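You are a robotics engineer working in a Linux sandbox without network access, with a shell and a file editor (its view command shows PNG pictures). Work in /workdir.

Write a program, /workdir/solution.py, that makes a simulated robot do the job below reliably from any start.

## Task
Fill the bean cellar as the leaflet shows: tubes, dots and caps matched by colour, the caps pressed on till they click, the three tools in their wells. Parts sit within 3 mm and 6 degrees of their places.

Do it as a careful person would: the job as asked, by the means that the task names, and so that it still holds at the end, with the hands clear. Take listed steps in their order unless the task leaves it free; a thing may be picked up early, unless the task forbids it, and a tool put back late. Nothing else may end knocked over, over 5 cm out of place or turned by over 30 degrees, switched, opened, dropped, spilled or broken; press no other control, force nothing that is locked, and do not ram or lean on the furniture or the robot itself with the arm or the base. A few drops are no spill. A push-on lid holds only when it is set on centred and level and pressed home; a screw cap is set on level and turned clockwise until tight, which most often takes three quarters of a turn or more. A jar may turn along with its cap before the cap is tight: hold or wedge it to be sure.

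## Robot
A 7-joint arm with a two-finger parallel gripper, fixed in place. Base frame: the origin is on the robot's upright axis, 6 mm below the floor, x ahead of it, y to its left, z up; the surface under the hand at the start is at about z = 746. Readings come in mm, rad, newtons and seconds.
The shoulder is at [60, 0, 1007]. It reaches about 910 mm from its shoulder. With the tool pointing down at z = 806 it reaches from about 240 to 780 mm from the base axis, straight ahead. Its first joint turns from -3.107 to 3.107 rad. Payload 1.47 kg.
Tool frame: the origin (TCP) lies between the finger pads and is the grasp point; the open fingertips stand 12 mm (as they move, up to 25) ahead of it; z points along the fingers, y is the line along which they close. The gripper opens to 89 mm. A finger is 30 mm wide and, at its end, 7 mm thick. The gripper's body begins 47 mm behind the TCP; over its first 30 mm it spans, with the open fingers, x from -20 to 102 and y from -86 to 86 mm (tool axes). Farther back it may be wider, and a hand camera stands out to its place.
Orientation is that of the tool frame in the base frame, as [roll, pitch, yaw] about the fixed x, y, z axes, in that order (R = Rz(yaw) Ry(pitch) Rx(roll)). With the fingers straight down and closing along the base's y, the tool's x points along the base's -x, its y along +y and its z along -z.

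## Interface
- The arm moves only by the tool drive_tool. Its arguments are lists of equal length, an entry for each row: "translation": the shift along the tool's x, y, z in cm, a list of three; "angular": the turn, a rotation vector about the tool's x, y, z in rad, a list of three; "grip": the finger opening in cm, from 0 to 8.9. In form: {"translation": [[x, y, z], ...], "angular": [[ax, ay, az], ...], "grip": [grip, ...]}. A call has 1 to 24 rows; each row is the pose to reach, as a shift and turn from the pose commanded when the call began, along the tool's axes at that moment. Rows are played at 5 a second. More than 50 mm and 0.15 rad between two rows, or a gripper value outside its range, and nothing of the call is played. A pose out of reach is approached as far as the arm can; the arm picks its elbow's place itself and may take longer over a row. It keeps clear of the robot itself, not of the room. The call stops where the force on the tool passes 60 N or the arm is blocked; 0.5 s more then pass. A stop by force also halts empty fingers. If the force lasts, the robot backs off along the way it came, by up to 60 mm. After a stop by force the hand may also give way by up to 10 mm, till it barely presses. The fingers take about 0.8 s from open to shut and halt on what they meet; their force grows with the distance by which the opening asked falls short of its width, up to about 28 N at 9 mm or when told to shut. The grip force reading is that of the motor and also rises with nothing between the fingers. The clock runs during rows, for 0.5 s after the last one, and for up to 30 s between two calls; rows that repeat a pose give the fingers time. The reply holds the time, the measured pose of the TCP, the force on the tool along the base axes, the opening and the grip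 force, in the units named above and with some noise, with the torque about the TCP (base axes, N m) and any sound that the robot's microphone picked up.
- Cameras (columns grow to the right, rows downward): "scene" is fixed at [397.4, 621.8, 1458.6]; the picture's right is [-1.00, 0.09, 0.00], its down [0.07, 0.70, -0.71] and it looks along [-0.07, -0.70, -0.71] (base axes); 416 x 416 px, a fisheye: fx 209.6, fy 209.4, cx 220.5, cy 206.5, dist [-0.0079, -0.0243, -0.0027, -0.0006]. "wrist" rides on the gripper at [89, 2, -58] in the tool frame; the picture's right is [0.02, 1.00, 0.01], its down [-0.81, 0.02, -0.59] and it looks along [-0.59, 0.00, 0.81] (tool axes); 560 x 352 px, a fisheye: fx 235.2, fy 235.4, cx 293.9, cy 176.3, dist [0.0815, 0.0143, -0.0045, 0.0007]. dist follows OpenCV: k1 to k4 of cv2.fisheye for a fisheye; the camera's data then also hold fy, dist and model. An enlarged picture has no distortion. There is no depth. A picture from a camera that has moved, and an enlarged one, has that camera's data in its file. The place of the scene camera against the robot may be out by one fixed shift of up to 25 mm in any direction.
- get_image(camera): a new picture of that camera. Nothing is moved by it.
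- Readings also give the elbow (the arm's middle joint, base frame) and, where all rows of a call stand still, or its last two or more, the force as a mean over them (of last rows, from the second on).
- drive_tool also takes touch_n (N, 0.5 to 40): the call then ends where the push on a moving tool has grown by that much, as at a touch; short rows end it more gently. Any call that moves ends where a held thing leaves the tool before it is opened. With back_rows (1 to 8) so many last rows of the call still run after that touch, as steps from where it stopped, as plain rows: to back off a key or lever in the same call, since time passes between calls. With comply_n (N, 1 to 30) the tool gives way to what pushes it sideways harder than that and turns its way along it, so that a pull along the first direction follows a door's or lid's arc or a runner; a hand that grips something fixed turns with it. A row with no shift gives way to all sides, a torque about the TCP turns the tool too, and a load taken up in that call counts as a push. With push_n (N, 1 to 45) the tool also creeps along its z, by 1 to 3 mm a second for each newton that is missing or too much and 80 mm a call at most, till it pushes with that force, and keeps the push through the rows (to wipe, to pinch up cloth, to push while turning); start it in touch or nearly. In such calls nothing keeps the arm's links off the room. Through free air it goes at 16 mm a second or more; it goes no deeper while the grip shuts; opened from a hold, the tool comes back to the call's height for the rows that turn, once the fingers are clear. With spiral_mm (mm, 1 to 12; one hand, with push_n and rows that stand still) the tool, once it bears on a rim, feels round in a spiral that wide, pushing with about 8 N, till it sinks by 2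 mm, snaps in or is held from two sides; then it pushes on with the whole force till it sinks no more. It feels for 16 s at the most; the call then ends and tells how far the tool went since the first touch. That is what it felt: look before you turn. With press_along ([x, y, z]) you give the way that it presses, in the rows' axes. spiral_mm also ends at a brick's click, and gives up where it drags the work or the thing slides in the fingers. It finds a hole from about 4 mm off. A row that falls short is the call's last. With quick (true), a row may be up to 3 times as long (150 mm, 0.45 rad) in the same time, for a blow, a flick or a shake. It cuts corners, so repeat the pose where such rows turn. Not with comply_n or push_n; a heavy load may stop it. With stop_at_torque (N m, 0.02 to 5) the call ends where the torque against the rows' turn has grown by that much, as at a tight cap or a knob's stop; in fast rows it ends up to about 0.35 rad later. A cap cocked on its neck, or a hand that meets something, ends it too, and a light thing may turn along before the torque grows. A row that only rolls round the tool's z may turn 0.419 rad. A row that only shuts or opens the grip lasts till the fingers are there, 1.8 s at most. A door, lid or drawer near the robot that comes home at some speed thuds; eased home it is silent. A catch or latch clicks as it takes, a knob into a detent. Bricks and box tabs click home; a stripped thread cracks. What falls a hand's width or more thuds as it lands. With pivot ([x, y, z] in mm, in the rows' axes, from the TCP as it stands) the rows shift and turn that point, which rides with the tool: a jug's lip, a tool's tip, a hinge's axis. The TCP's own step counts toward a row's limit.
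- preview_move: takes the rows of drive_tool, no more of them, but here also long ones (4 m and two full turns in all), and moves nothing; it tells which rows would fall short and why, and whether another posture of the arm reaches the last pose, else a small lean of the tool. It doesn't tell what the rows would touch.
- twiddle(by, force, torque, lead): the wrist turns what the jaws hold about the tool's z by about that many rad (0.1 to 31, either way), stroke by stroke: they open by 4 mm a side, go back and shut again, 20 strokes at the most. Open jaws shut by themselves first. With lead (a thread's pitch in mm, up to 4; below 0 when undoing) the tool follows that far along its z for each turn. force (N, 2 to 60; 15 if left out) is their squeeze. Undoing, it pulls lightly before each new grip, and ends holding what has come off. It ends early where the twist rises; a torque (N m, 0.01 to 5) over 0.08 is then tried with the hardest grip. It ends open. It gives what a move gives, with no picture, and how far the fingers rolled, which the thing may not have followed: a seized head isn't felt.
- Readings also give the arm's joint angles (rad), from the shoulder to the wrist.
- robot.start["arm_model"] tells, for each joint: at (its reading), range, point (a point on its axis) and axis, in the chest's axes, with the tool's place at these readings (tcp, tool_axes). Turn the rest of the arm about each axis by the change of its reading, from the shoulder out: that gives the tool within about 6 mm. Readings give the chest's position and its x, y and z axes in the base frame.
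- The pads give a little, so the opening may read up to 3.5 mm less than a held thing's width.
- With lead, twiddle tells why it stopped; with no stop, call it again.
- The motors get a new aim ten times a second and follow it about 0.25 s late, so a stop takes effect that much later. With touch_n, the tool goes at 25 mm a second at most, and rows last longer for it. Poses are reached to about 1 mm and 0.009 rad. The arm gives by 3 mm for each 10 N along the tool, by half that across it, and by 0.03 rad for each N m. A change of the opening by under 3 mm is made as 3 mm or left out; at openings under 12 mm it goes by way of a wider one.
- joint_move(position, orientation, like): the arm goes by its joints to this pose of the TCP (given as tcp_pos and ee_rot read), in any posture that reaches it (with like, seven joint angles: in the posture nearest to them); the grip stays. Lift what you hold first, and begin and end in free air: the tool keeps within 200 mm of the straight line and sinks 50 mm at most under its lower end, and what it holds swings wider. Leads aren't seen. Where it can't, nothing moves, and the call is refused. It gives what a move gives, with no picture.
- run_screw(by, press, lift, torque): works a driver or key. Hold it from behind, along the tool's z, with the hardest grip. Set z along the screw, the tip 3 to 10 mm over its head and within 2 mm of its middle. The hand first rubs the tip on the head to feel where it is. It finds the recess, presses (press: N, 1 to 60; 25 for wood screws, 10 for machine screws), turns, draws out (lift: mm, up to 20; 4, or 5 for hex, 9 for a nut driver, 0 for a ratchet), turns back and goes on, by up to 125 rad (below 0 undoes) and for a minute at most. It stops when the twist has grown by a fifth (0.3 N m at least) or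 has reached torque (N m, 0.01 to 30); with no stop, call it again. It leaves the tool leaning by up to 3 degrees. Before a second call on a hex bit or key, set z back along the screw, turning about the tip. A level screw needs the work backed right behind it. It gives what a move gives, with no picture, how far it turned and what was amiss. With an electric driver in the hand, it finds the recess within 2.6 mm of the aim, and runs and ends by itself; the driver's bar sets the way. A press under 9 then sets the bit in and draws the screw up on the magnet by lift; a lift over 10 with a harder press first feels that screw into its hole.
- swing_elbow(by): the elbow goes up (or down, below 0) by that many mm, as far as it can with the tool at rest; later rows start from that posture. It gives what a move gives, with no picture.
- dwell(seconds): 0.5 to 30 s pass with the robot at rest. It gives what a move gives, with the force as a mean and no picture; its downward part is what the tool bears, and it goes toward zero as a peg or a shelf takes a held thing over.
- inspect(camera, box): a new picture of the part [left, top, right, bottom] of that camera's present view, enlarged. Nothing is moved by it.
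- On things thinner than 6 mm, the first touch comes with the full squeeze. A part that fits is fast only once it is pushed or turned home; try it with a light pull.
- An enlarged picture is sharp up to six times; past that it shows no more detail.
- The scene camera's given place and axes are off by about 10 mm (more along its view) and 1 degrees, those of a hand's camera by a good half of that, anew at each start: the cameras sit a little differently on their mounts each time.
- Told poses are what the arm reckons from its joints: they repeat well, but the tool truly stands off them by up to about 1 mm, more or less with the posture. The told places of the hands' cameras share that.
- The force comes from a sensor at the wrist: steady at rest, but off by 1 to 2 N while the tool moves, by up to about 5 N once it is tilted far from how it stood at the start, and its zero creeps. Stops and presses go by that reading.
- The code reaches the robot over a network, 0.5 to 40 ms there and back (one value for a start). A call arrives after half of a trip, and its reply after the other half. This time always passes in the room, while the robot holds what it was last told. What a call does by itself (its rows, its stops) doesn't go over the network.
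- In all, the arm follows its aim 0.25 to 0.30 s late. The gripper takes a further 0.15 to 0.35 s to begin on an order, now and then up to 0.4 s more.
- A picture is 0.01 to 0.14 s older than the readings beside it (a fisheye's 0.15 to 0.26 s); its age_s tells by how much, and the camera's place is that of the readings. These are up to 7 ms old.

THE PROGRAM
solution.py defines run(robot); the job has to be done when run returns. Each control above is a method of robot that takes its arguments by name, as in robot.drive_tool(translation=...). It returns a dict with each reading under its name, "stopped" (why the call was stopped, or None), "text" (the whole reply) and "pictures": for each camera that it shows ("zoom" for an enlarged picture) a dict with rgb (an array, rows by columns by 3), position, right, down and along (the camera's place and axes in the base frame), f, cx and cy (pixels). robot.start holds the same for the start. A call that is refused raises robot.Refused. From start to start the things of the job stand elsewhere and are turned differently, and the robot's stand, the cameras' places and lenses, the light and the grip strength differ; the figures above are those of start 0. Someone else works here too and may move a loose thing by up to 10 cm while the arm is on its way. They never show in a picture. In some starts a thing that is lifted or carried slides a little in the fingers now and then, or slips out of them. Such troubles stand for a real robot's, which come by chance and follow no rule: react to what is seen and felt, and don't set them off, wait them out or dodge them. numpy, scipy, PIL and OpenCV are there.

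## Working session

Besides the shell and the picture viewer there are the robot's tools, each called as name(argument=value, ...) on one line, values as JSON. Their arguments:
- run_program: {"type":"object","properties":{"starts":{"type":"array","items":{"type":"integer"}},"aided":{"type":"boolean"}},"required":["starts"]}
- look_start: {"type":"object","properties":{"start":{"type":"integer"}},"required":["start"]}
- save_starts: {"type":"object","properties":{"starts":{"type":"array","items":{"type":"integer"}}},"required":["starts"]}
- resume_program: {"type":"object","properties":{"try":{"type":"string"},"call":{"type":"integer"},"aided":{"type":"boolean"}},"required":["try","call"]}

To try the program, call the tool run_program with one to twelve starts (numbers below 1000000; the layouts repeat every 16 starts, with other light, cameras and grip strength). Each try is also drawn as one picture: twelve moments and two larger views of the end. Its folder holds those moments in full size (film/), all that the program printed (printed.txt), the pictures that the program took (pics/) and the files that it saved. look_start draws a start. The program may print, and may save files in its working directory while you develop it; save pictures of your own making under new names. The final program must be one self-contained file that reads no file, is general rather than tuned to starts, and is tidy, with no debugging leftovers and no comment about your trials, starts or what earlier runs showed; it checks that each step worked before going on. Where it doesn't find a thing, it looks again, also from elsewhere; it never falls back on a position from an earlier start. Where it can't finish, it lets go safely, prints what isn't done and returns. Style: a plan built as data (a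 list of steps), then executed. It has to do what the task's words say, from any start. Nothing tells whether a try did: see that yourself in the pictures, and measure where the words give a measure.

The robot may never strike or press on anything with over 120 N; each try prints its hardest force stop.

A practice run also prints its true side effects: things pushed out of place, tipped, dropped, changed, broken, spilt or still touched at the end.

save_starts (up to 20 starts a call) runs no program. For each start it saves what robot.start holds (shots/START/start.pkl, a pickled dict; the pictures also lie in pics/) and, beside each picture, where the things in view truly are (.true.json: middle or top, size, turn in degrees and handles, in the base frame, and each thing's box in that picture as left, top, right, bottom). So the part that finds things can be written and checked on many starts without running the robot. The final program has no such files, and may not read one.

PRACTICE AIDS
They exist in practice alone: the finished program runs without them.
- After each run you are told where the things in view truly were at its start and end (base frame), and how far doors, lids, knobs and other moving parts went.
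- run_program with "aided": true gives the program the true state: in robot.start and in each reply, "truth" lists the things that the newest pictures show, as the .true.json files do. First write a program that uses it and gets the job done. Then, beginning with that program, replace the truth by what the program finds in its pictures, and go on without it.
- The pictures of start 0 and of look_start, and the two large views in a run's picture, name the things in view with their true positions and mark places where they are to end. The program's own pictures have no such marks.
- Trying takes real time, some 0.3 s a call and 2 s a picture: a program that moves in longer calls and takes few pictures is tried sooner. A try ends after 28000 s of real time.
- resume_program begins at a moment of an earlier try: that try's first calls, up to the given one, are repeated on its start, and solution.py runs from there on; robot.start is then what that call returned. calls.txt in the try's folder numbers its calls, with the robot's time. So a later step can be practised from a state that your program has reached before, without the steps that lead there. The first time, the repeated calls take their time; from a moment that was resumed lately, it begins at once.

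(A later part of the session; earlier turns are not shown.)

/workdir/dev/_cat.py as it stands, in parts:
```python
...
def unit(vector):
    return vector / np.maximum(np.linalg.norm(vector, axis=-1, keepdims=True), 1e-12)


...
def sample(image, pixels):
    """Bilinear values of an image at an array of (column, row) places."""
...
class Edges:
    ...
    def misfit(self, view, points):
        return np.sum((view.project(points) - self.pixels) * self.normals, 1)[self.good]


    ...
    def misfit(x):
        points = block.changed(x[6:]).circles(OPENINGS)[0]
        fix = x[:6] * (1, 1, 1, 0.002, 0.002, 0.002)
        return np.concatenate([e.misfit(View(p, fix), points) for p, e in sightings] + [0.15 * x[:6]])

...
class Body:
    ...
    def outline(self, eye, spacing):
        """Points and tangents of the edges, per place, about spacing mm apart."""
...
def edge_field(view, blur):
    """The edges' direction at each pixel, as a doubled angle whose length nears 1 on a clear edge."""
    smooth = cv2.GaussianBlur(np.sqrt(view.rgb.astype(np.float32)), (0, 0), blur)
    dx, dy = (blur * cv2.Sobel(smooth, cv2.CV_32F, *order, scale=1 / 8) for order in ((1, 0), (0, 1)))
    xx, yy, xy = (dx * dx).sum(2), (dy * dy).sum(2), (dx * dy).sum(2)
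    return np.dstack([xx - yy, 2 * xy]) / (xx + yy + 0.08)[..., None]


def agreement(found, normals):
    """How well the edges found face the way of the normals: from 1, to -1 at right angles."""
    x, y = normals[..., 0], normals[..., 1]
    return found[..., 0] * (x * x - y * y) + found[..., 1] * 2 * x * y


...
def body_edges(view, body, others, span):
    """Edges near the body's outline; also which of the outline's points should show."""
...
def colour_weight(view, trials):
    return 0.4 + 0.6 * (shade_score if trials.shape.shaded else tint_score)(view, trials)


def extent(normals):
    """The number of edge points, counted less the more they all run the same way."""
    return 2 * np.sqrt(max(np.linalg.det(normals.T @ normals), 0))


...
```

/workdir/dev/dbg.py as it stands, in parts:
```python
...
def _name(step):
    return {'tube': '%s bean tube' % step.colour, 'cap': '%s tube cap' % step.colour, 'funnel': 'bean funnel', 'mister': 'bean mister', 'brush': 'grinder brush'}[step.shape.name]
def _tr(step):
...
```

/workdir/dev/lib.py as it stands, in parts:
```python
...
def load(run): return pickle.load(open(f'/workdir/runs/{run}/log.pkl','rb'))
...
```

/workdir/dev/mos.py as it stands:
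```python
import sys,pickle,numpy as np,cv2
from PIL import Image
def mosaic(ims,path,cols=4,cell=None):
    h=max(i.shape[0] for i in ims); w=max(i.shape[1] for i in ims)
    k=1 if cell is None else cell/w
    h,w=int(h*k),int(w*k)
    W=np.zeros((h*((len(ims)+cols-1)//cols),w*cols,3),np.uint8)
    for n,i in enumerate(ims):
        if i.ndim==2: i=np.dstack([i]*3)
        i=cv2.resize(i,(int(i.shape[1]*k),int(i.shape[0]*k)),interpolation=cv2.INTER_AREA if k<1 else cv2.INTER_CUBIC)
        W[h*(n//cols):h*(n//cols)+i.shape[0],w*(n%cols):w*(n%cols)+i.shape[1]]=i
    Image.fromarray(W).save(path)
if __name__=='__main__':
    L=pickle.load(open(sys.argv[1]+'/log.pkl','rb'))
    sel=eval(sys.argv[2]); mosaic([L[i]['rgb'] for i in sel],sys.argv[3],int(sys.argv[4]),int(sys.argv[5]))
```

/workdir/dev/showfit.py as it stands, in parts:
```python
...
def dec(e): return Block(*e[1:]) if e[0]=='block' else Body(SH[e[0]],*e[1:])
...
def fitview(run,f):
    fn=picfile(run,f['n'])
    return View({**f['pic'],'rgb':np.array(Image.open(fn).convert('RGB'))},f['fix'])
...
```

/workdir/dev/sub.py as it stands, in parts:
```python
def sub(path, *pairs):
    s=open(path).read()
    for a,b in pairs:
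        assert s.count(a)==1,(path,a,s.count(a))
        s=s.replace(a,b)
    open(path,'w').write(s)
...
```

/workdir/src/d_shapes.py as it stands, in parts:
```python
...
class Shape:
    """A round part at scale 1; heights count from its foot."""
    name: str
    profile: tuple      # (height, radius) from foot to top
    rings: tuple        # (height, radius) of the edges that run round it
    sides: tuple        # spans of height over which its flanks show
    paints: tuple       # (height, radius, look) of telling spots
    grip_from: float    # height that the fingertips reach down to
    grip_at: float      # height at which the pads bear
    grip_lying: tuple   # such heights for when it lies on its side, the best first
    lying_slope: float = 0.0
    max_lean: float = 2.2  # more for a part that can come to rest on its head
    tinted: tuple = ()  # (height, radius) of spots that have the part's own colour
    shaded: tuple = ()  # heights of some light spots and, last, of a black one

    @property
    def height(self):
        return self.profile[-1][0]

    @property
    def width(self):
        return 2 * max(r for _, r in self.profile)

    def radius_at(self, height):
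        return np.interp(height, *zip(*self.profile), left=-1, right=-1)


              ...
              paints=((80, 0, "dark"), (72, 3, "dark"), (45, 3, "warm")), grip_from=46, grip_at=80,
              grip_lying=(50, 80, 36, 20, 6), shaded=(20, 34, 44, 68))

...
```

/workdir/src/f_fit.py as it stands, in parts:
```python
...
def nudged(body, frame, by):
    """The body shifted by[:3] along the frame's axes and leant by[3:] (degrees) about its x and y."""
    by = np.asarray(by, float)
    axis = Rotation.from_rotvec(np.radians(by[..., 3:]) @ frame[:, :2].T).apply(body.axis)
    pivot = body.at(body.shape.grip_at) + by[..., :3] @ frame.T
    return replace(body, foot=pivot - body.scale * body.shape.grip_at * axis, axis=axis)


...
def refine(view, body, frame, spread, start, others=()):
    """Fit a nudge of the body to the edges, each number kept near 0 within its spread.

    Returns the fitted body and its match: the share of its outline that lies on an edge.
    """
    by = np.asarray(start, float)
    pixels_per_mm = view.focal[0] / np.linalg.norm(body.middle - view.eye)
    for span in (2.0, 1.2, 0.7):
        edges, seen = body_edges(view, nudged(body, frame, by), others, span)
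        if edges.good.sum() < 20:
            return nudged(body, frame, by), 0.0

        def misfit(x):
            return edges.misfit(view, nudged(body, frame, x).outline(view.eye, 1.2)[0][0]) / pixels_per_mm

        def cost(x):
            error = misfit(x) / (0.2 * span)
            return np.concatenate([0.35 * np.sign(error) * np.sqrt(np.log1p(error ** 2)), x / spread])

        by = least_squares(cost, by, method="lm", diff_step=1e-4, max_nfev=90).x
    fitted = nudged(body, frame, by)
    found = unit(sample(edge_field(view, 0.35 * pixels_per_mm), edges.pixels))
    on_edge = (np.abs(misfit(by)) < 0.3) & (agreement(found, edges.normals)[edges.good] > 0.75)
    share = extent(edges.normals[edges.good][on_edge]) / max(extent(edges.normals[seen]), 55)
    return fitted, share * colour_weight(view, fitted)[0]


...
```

```bash
cd /workdir; grep -h "measure .* brush" runs/023_*/trace.txt | cut -c1-150; grep -h "measure verify funnel" runs/023_*/trace.txt | cut -c1-150
```

```text
[478 792s] measure reach_for brush 0.49 d [-1.3 -1.   2.3] ax [-0.1  0. ] mid [693.8 163.3 793.7] /0 T[693 164 794]/0
[481 797s] measure reach_for brush 0.55 d [-0.6 -0.1 -0.2] ax [-0. -0.] mid [693.3 163.3 793.8] /0 T[693 164 794]/0
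[486 805s] measure gauge_held brush 0.55 d [-0.2 -0.1  0.2] ax [ 0.4 -0.1] mid [573.5 238.  911.7] /1 T[573 239 912]/0
[491 813s] measure gauge_held brush 0.57 d [-0.3  0.  -0.5] ax [-0.5 -0. ] mid [573.5 238.3 836.5] /0 T[574 239 837]/0
[497 825s] measure verify brush 0.48 d [-0.2 -0.9 -0.9] ax [-0.1 -0.1] mid [573.5 237.6 800.2] /0 T[573 238 801]/0
[517 834s] measure verify brush 0.49 d [-0.6 -1.7 -0.7] ax [-0.1 -0.2] mid [573.2 237.3 800.3] /0 T[573 238 801]/0
[422 702s] measure reach_for brush 0.48 d [-2.3 -2.6  1.8] ax [-0.  -0.1] mid [684.2 267.4 786.4] /0 T[685 269 788]/0
[425 708s] measure reach_for brush 0.51 d [-0.1 -0.1 -0.3] ax [-0.  -0.1] mid [684.5 267.6 786.9] /0 T[685 269 788]/0
[430 716s] measure gauge_held brush 0.63 d [-0.4 -0.2 -0.5] ax [ 0.4 -0.2] mid [561.1 407.7 904.3] /1 T[562 408 905]/1
[435 724s] measure gauge_held brush 0.61 d [-3.2 -0.3 -2.6] ax [-5.3 -0.4] mid [560.8 406.2 828. ] /5 T[561 406 831]/1
[441 736s] measure verify brush 0.50 d [-0.5 -0.3 -0.1] ax [-0.1  0.1] mid [560.5 406.1 794. ] /0 T[560 407 795]/0
[469 772s] measure verify brush 0.00 d [-6. -6. -4.] ax [ 0. -0.] mid [555.5 401.  790.2] /0 T[560 407 795]/0
[473 778s] measure verify brush 0.50 d [-1.2 -1.5 -0.9] ax [-0.  -0.1] mid [560.3 405.5 793.3] /0 T[560 407 795]/0
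[498 833s] measure reach_for brush 0.50 d [ 1.6 -0.4  2.6] ax [ 0.  -0.1] mid [225.9 388.8 778.1] /0 T[227 390 779]/0
[501 838s] measure reach_for brush 0.52 d [0.6 0.6 1. ] ax [-0. -0.] mid [226.5 389.3 778.8] /0 T[227 390 779]/0
[506 847s] measure gauge_held brush 0.60 d [1.3 0.2 0.9] ax [1.  1.1] mid [467.4 331.  895.6] /1 T[468 331 895]/1
[511 855s] measure gauge_held brush 0.57 d [-0.3  0.1 -0.4] ax [-0.5  0.4] mid [464.7 330.1 819.6] /1 T[465 330 820]/1
[521 868s] measure gauge_held brush 0.59 d [-0.2  0.  -0.3] ax [-0.6  0.1] mid [466.  331.6 813.6] /1 T[466 331 814]/1
[530 883s] measure verify brush 0.58 d [ 1.6 -0.1 -0.4] ax [-0.   0.2] mid [465.8 330.  784.2] /0 T[467 330 785]/0
[554 906s] measure verify brush 0.45 d [ 4.7 -0.  -4.2] ax [ 0.1 -0. ] mid [469.1 329.9 780.3] /0 T[467 330 785]/0
[557 916s] measure verify brush 0.51 d [ 0.9 -0.6 -0.5] ax [-0.1 -0.1] mid [465.4 329.4 784. ] /0 T[467 330 785]/0
[473 780s] measure reach_for brush 0.51 d [-1.   1.   2.4] ax [-0.1  0.1] mid [368.4  96.6 793.1] /0 T[369  97 793]/0
[476 785s] measure reach_for brush 0.55 d [-0.7 -0.  -0.3] ax [-0.1  0. ] mid [368.1  96.7 793.2] /0 T[369  97 793]/0
[481 795s] measure gauge_held brush 0.60 d [ 0.7  0.2 -0.2] ax [0.9 0.3] mid [ 551.9 -178.5  910.3] /1 T[ 552 -179  910]/0
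[487 803s] measure gauge_held brush 0.57 d [-0.1 -0.1 -0.4] ax [-0.2  0. ] mid [ 550.5 -178.3  838.3] /0 T[ 551 -178  838]/1
[493 816s] measure verify brush 0.51 d [ 0.8  0.3 -0.5] ax [0.1 0.1] mid [ 552.  -177.8  800.4] /0 T[ 552 -178  801]/0
[518 842s] measure verify brush 0.56 d [0.4 0.9 0.3] ax [ 0.  -0.1] mid [ 551.4 -178.5  801.2] /0 T[ 552 -178  801]/0
[441 750s] measure reach_for brush 0.51 d [-1.1 -2.3  1.2] ax [-0.  -0.1] mid [329.7 478.6 787.5] /0 T[330 480 790]/0
[444 755s] measure reach_for brush 0.50 d [0.2 0.  0.2] ax [-0.  -0.1] mid [330.2 479.1 788.6] /0 T[330 480 790]/0
[450 766s] measure gauge_held brush 0.65 d [ 2.2 -0.4  1. ] ax [ 1.  -0.3] mid [621.6 362.9 907.8] /1 T[622 364 908]/0
[456 779s] measure gauge_held brush 0.57 d [-3.9 -0.1 -2. ] ax [-1.7 -0.2] mid [621.8 361.8 827.6] /2 T[621 364 830]/1
[465 795s] measure verify brush 0.56 d [ 0.3 -1.5 -0.9] ax [ 0.1 -0.1] mid [622.2 362.6 794. ] /0 T[622 364 796]/0
[485 806s] measure verify brush 0.49 d [ 0.7 -3.  -2. ] ax [ 0.1 -0. ] mid [623.3 361.  792.9] /0 T[622 364 796]/0
[489 821s] measure verify brush 0.52 d [-1.4 -1.1 -0.5] ax [-0.2 -0.1] mid [621.4 362.9 794.4] /0 T[622 364 796]/0
[463 772s] measure reach_for brush 0.52 d [ 1.9 -1.   2.8] ax [-0.  -0.1] mid [248.4 275.6 786.3] /0 T[248 276 786]/0
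[466 778s] measure reach_for brush 0.51 d [-0.  -0.1 -0.1] ax [ 0.  -0.2] mid [248.4 275.6 786.2] /0 T[248 276 786]/0
[471 788s] measure gauge_held brush 0.61 d [ 0.2 -0.7 -0.1] ax [ 0.8 -0.4] mid [523.4 111.9 902.9] /1 T[523 113 903]/0
[477 796s] measure gauge_held brush 0.60 d [-0.  -0.2 -0.2] ax [-0.2 -0.1] mid [521.5 111.1 831.6] /0 T[521 112 832]/1
[486 812s] measure verify brush 0.52 d [-0.2 -0.3 -0.3] ax [-0.  -0.1] mid [522.  111.2 793.4] /0 T[521 112 794]/0
[506 820s] measure verify brush 0.50 d [-0.7 -1.  -1.3] ax [ 0.  -0.2] mid [521.7 110.7 792.4] /0 T[521 112 794]/0
[447 738s] measure verify funnel 0.86 d [ 0.4 -0.7  0.2] ax [-0.1 -0. ] mid [426.4 326.1 789.1] /0 T[425 326 789]/0
[515 834s] measure verify funnel 0.93 d [-0.5 -0.8 -0.5] ax [-0.1  0. ] mid [425.8 326.4 788.4] /0 T[425 326 789]/0
[393 649s] measure verify funnel 0.98 d [-0.4  0.2  0. ] ax [ 0. -0.] mid [447.9 279.5 782.1] /0 T[448 280 783]/0
[464 765s] measure verify funnel 0.00 d [-3.  6. -4.] ax [ 0. -0.] mid [445.8 285.3 778.1] /0 T[448 280 783]/0
[467 772s] measure verify funnel 0.98 d [-0.3  0.1  0.6] ax [0. 0.] mid [448.5 279.4 782.7] /0 T[448 280 783]/0
[451 760s] measure verify funnel 0.98 d [0.2 0.3 0.4] ax [ 0.4 -0. ] mid [371.9 195.1 773.4] /0 T[373 195 774]/0
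[552 906s] measure verify funnel 0.85 d [ 1.1  0.1 -0.5] ax [0.1 0. ] mid [371.6 194.6 772.5] /0 T[373 195 774]/0
[444 725s] measure verify funnel 0.94 d [-0.2 -0.   0.3] ax [ 0.1 -0. ] mid [ 377.1 -131.8  788.5] /0 T[ 377 -132  788]/0
[516 842s] measure verify funnel 0.89 d [-0.7  0.3  0.6] ax [0.  0.1] mid [ 377.  -132.2  788.8] /0 T[ 377 -132  788]/0
[412 698s] measure verify funnel 0.71 d [ 0.  -0.  -1.1] ax [ 0.  -0.1] mid [466.4 340.  782.7] /0 T[466 340 785]/0
[483 806s] measure verify funnel 0.73 d [-0.4 -0.2  0.4] ax [0.1 0. ] mid [466.2 340.  784.2] /0 T[466 340 785]/0
[433 720s] measure verify funnel 0.84 d [-0.3 -0.2 -0.3] ax [-0. -0.] mid [414.7 255.7 780.7] /0 T[415 256 781]/0
[504 820s] measure verify funnel 0.88 d [ 0.7 -0.2  0.5] ax [0.1 0. ] mid [415.7 255.7 781.5] /0 T[415 256 781]/0
```

```bash
cd /workdir; cat dev/showfit.py; cat dev/lib.py; python3 dev/showfit.py 023_start112:478,481,486,497 023_start114:498,554,557 023_start116:456,485
```

```text
import sys; sys.path.insert(0,'/workdir/dev')
from lib import *
import pickle
from PIL import Image
SH={s.name:s for s in (TUBE,CAP,FUNNEL,MISTER,BRUSH)}
def dec(e): return Block(*e[1:]) if e[0]=='block' else Body(SH[e[0]],*e[1:])
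def picfile(run,n):
    ns=[int(l.split()[0]) for l in open(f'/workdir/runs/{run}/calls.txt') if 'inspect' in l or 'get_image' in l]
    fs=sorted([p for p in glob.glob(f'/workdir/runs/{run}/pics/*.png') if not p.split('/')[-1].startswith('000_')],key=lambda p:int(p.split('/')[-1].split('_')[0]))
    assert len(ns)==len(fs),(len(ns),len(fs))
    return fs[ns.index(n)]
def fitview(run,f):
    fn=picfile(run,f['n'])
    return View({**f['pic'],'rgb':np.array(Image.open(fn).convert('RGB'))},f['fix'])
if __name__=='__main__':
    ims=[]
    for a in sys.argv[1:]:
        run,ns=a.split(':'); fits=pickle.load(open(f'/workdir/runs/{run}/fits.pkl','rb'))
        for n in ns.split(','):
            raw=n.endswith('r'); n=int(n.rstrip('r'))
            f=[f for f in fits if f['n']==n][-1]; v=fitview(run,f)
            ims.append(v.rgb if raw else draw(v,dec(f['fit']),'%.2f'%f['share'],[dec(o) for o in f['others']]))
    mosaic(ims,'/tmp/m.png',min(len(ims),4),400)
import glob,pickle,json,time,sys
sys.path.insert(0,'/workdir/dev')
from mos import mosaic
open('/workdir/dev/_cat.py','w').write(''.join(open(f).read() for f in sorted(glob.glob('/workdir/src/*.py'))))
from _cat import *
np.set_printoptions(precision=2,suppress=True,linewidth=170)
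def load(run): return pickle.load(open(f'/workdir/runs/{run}/log.pkl','rb'))
KIND={'bean tube':TUBE,'tube cap':CAP,'funnel':FUNNEL,'mister':MISTER,'brush':BRUSH}
def kind(n):
    for k,s in KIND.items():
        if n.endswith(k): return s
def draw(v,body,text='',others=()):
    im=v.rgb.copy(); P=body.outline(v.eye,1.2)[0][0]; e,n=body_edges(v,body,others,.7); uv=v.project(P)
    seen=~body.hides(v.eye,P,-.25)&~fingers_hide(v,P); d=np.abs(np.sum((uv-e.pixels)*e.normals,1))*np.linalg.norm(body.middle-v.eye)/v.focal[0]
    for q,s,g,dd in zip(uv,seen,e.good,d):
        if s and np.abs(q).max()<5000: cv2.circle(im,(int(q[0]*8),int(q[1]*8)),11,(0,255,0) if g and dd<.3 else (255,0,255),-1,cv2.LINE_AA,3)
    cv2.putText(im,text,(4,24),0,.8,(0,0,255),2); return im
```

View /tmp/m.png

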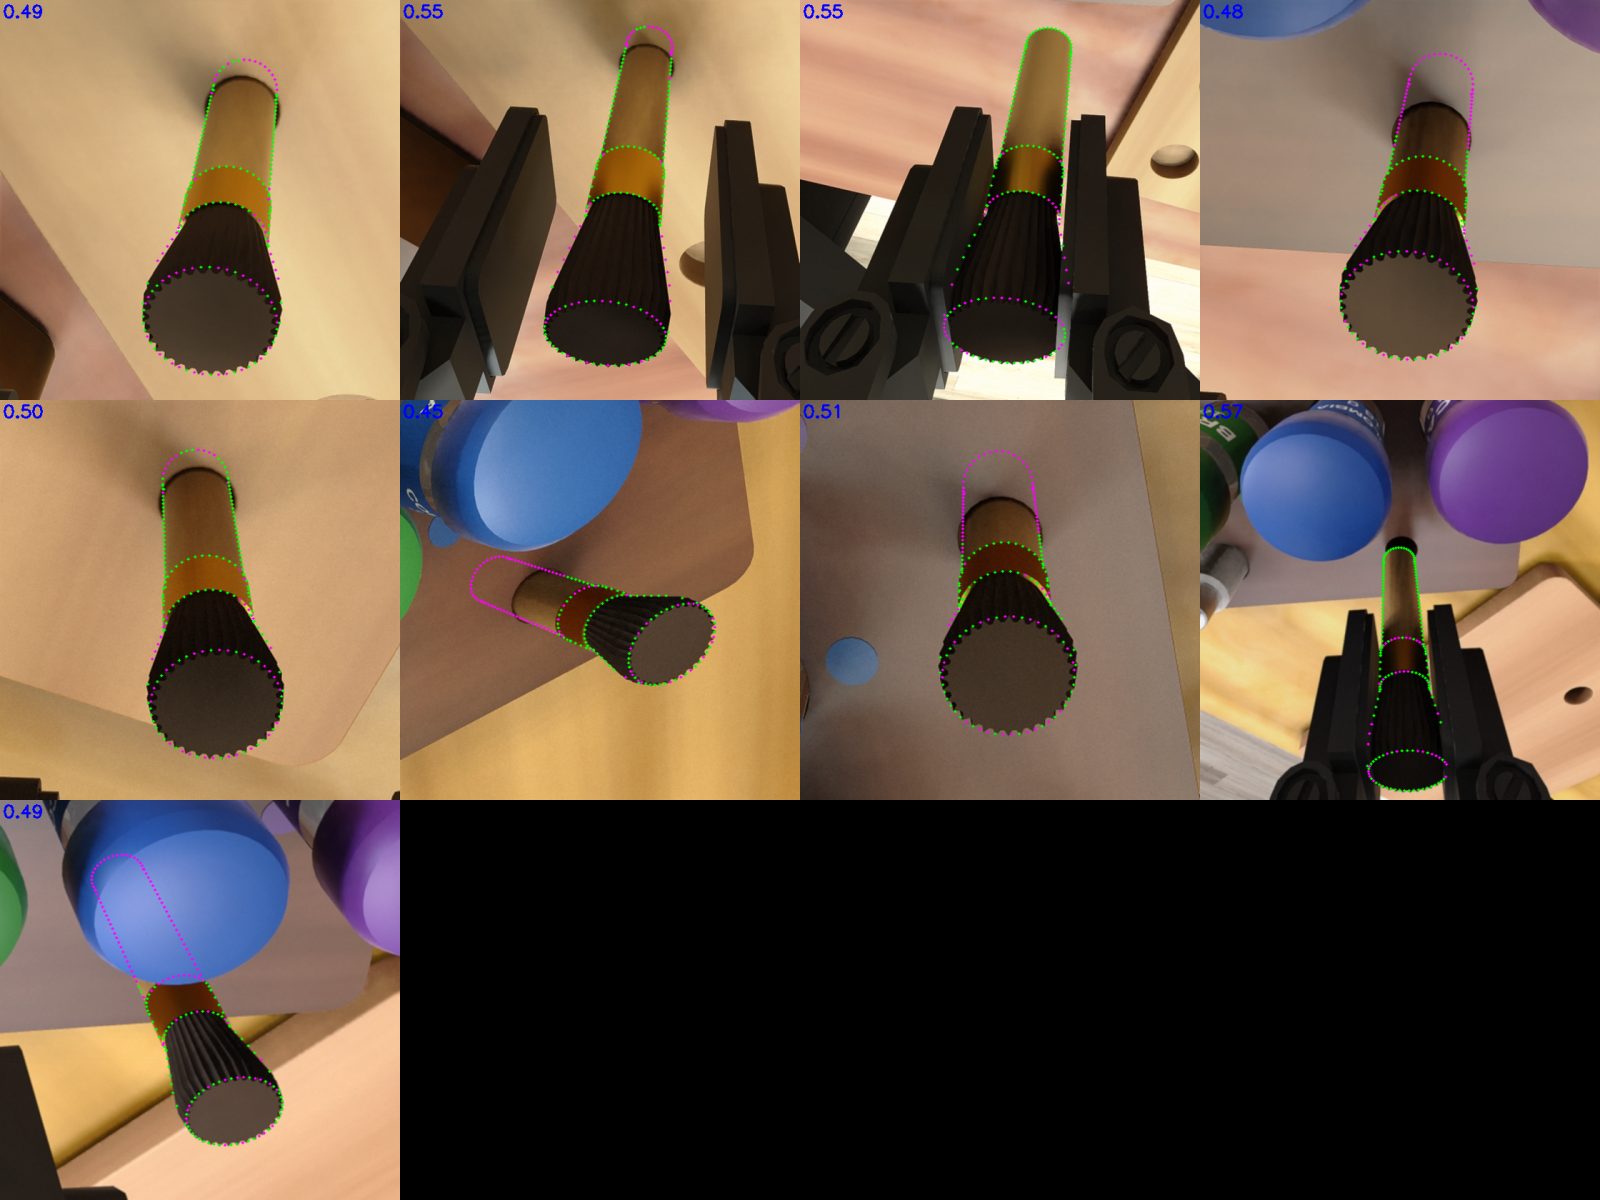

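```bash
cd /workdir; cat dev/sub.py; cat > dev/t19.py <<'E'
import sys; sys.path.insert(0,'/workdir/dev')
from showfit import *
import _cat, os
from multiprocessing import Pool
def score(view,fitted,others,blur,tol):
    ppm=view.focal[0]/np.linalg.norm(fitted.middle-view.eye)
    edges,seen=body_edges(view,fitted,others,.7)
    if edges.good.sum()<20: return 0
    mis=edges.misfit(view,fitted.outline(view.eye,1.2)[0][0])/ppm
    found=unit(sample(edge_field(view,blur*ppm),edges.pixels))
    on=(np.abs(mis)<tol)&(agreement(found,edges.normals)[edges.good]>.75)
    return extent(edges.normals[edges.good][on])/max(extent(edges.normals[seen]),55)*colour_weight(view,fitted)[0]
def one(a):
    run,f=a
    try: v=fitview(run,f)
    except Exception as e: return None
    b=dec(f['fit']); o=[dec(x) for x in f['others']]
    t=f['truth'].get('grinder brush'); ok=bool(t) and np.linalg.norm(b.middle-t['centre'])<7
    return ok,[score(v,b,o,bl,tol) for bl,tol in ((.35,.3),(.7,.3),(1.0,.3),(.7,.4))],run,f['n'],f['where']
jobs=[]
for p in sorted(glob.glob('runs/*/fits.pkl')):
    run=p.split('/')[1]
    try: fits=pickle.load(open(p,'rb'))
    except Exception: continue
    if not any(f['truth'] for f in fits): continue
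    jobs+=[(run,f) for f in fits if f['fit'][0]=='brush' and f['where']!='gauge_held']
R=[r for r in Pool(4).map(one,jobs) if r]
for ok in (True,False):
    A=np.array([r[1] for r in R if r[0]==ok]); print(ok,len(A)); print(np.percentile(A,[0,5,10,25,50,90,100],axis=0).T)
for r in R:
    if not r[0] and r[1][1]>.3 or r[0] and r[1][1]<.5: print(r[0],np.round(r[1],2),r[2:])
E
python3 dev/t19.py
```

```text
def sub(path, *pairs):
    s=open(path).read()
    for a,b in pairs:
        assert s.count(a)==1,(path,a,s.count(a))
        s=s.replace(a,b)
    open(path,'w').write(s)
def subdef(path, name, new):
    """replace a def (function or method) by name"""
    import re
    s=open(path).read(); L=s.split('\n')
    i=[k for k,l in enumerate(L) if re.match(r'\s*def %s\('%name,l)]; assert len(i)==1,(name,i); i=i[0]
    ind=len(L[i])-len(L[i].lstrip()); j=i+1
    while j<len(L) and (not L[j].strip() or len(L[j])-len(L[j].lstrip())>ind): j+=1
    k=j
    while not L[k-1].strip(): k-=1
    L[i:(k if new else j)]=new.strip('\n').split('\n') if new else []
    open(path,'w').write('\n'.join(L))
True 193
[[0.05 0.4  0.46 0.49 0.52 0.68 0.86]
 [0.04 0.43 0.5  0.53 0.57 0.68 0.81]
 [0.04 0.4  0.48 0.53 0.57 0.66 0.76]
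 [0.05 0.49 0.56 0.6  0.64 0.76 0.87]]
False 49
[[0.   0.   0.   0.02 0.09 0.24 0.33]
 [0.   0.   0.   0.02 0.07 0.24 0.3 ]
 [0.   0.   0.   0.02 0.06 0.26 0.31]
 [0.   0.   0.01 0.02 0.09 0.25 0.32]]
True [0.5  0.5  0.5  0.56] ('012_start35', 424, 'reach_for')
True [0.46 0.49 0.47 0.57] ('012_start35', 427, 'reach_for')
True [0.4  0.37 0.42 0.45] ('012_start35', 442, 'place')
True [0.46 0.49 0.52 0.58] ('013_start26', 505, 'verify')
True [0.47 0.5  0.47 0.56] ('013_start29', 468, 'reach_for')
True [0.35 0.32 0.35 0.45] ('013_start29', 471, 'reach_for')
True [0.18 0.18 0.17 0.2 ] ('013_start39', 523, 'confirm')
True [0.16 0.15 0.14 0.18] ('013_start39', 527, 'confirm')
True [0.57 0.43 0.37 0.48] ('013_start39', 544, 'reach_for')
True [0.45 0.49 0.45 0.6 ] ('013_start39', 590, 'verify')
True [0.47 0.46 0.47 0.5 ] ('013_start41', 500, 'reach_for')
True [0.46 0.5  0.49 0.59] ('013_start41', 536, 'verify')
True [0.47 0.48 0.48 0.6 ] ('013_start52', 488, 'reach_for')
True [0.5  0.5  0.47 0.59] ('013_start52', 527, 'verify')
True [0.17 0.16 0.16 0.19] ('014_start17', 490, 'confirm')
True [0.18 0.17 0.18 0.2 ] ('014_start17', 494, 'confirm')
True [0.05 0.04 0.04 0.05] ('014_start17', 551, 'verify')
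True [0.24 0.37 0.38 0.46] ('015_start17', 924, 'reach_for')
True [0.46 0.43 0.36 0.5 ] ('015_start37', 751, 'reach_for')
True [0.58 0.5  0.46 0.55] ('015_start39', 828, 'reach_for')
True [0.6  0.43 0.35 0.48] ('015_start39', 830, 'reach_for')
True [0.39 0.48 0.48 0.6 ] ('015_start4', 515, 'reach_for')
True [0.37 0.48 0.49 0.56] ('015_start6', 450, 'reach_for')
```

```bash
cd /workdir; python3 - <<'E'
import sys; sys.path.insert(0,'dev')
from sub import *
sub('src/d_shapes.py',
 ('    lying_slope: float = 0.0\n','    lying_slope: float = 0.0\n    roughness: float = 0.3  # how far its true edges may stray from these\n'),
 ('grip_lying=(50, 80, 36, 20, 6), shaded','grip_lying=(50, 80, 36, 20, 6), roughness=0.48, shaded'))
sub('src/f_fit.py',
 ('''    fitted = nudged(body, frame, by)
    found = unit(sample(edge_field(view, 0.35 * pixels_per_mm), edges.pixels))
    on_edge = (np.abs(misfit(by)) < 0.3) &''','''    fitted, roughness = nudged(body, frame, by), body.shape.roughness
    found = unit(sample(edge_field(view, 1.2 * roughness * pixels_per_mm), edges.pixels))
    on_edge = (np.abs(misfit(by)) < roughness) &'''))
E
sed -i 's/((.35,.3),(.7,.3),(1.0,.3),(.7,.4))/((.35,.3),(.576,.48))/' dev/t19.py; python3 dev/t19.py; dev/mk.sh dev/drops.py
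```

```text
True 193
[[0.05 0.4  0.46 0.49 0.52 0.68 0.86]
 [0.07 0.55 0.6  0.64 0.68 0.8  0.88]]
False 49
[[0.   0.   0.   0.02 0.09 0.24 0.33]
 [0.   0.   0.01 0.02 0.09 0.26 0.32]]
False [0.3  0.31] ('013_start29', 496, 'verify')
False [0.33 0.32] ('013_start39', 499, 'verify')
False [0.28 0.31] ('013_start39', 507, 'verify')
True [0.18 0.21] ('013_start39', 523, 'confirm')
True [0.16 0.19] ('013_start39', 527, 'confirm')
True [0.17 0.19] ('014_start17', 490, 'confirm')
True [0.18 0.21] ('014_start17', 494, 'confirm')
True [0.05 0.07] ('014_start17', 551, 'verify')
1957 solution.py
```

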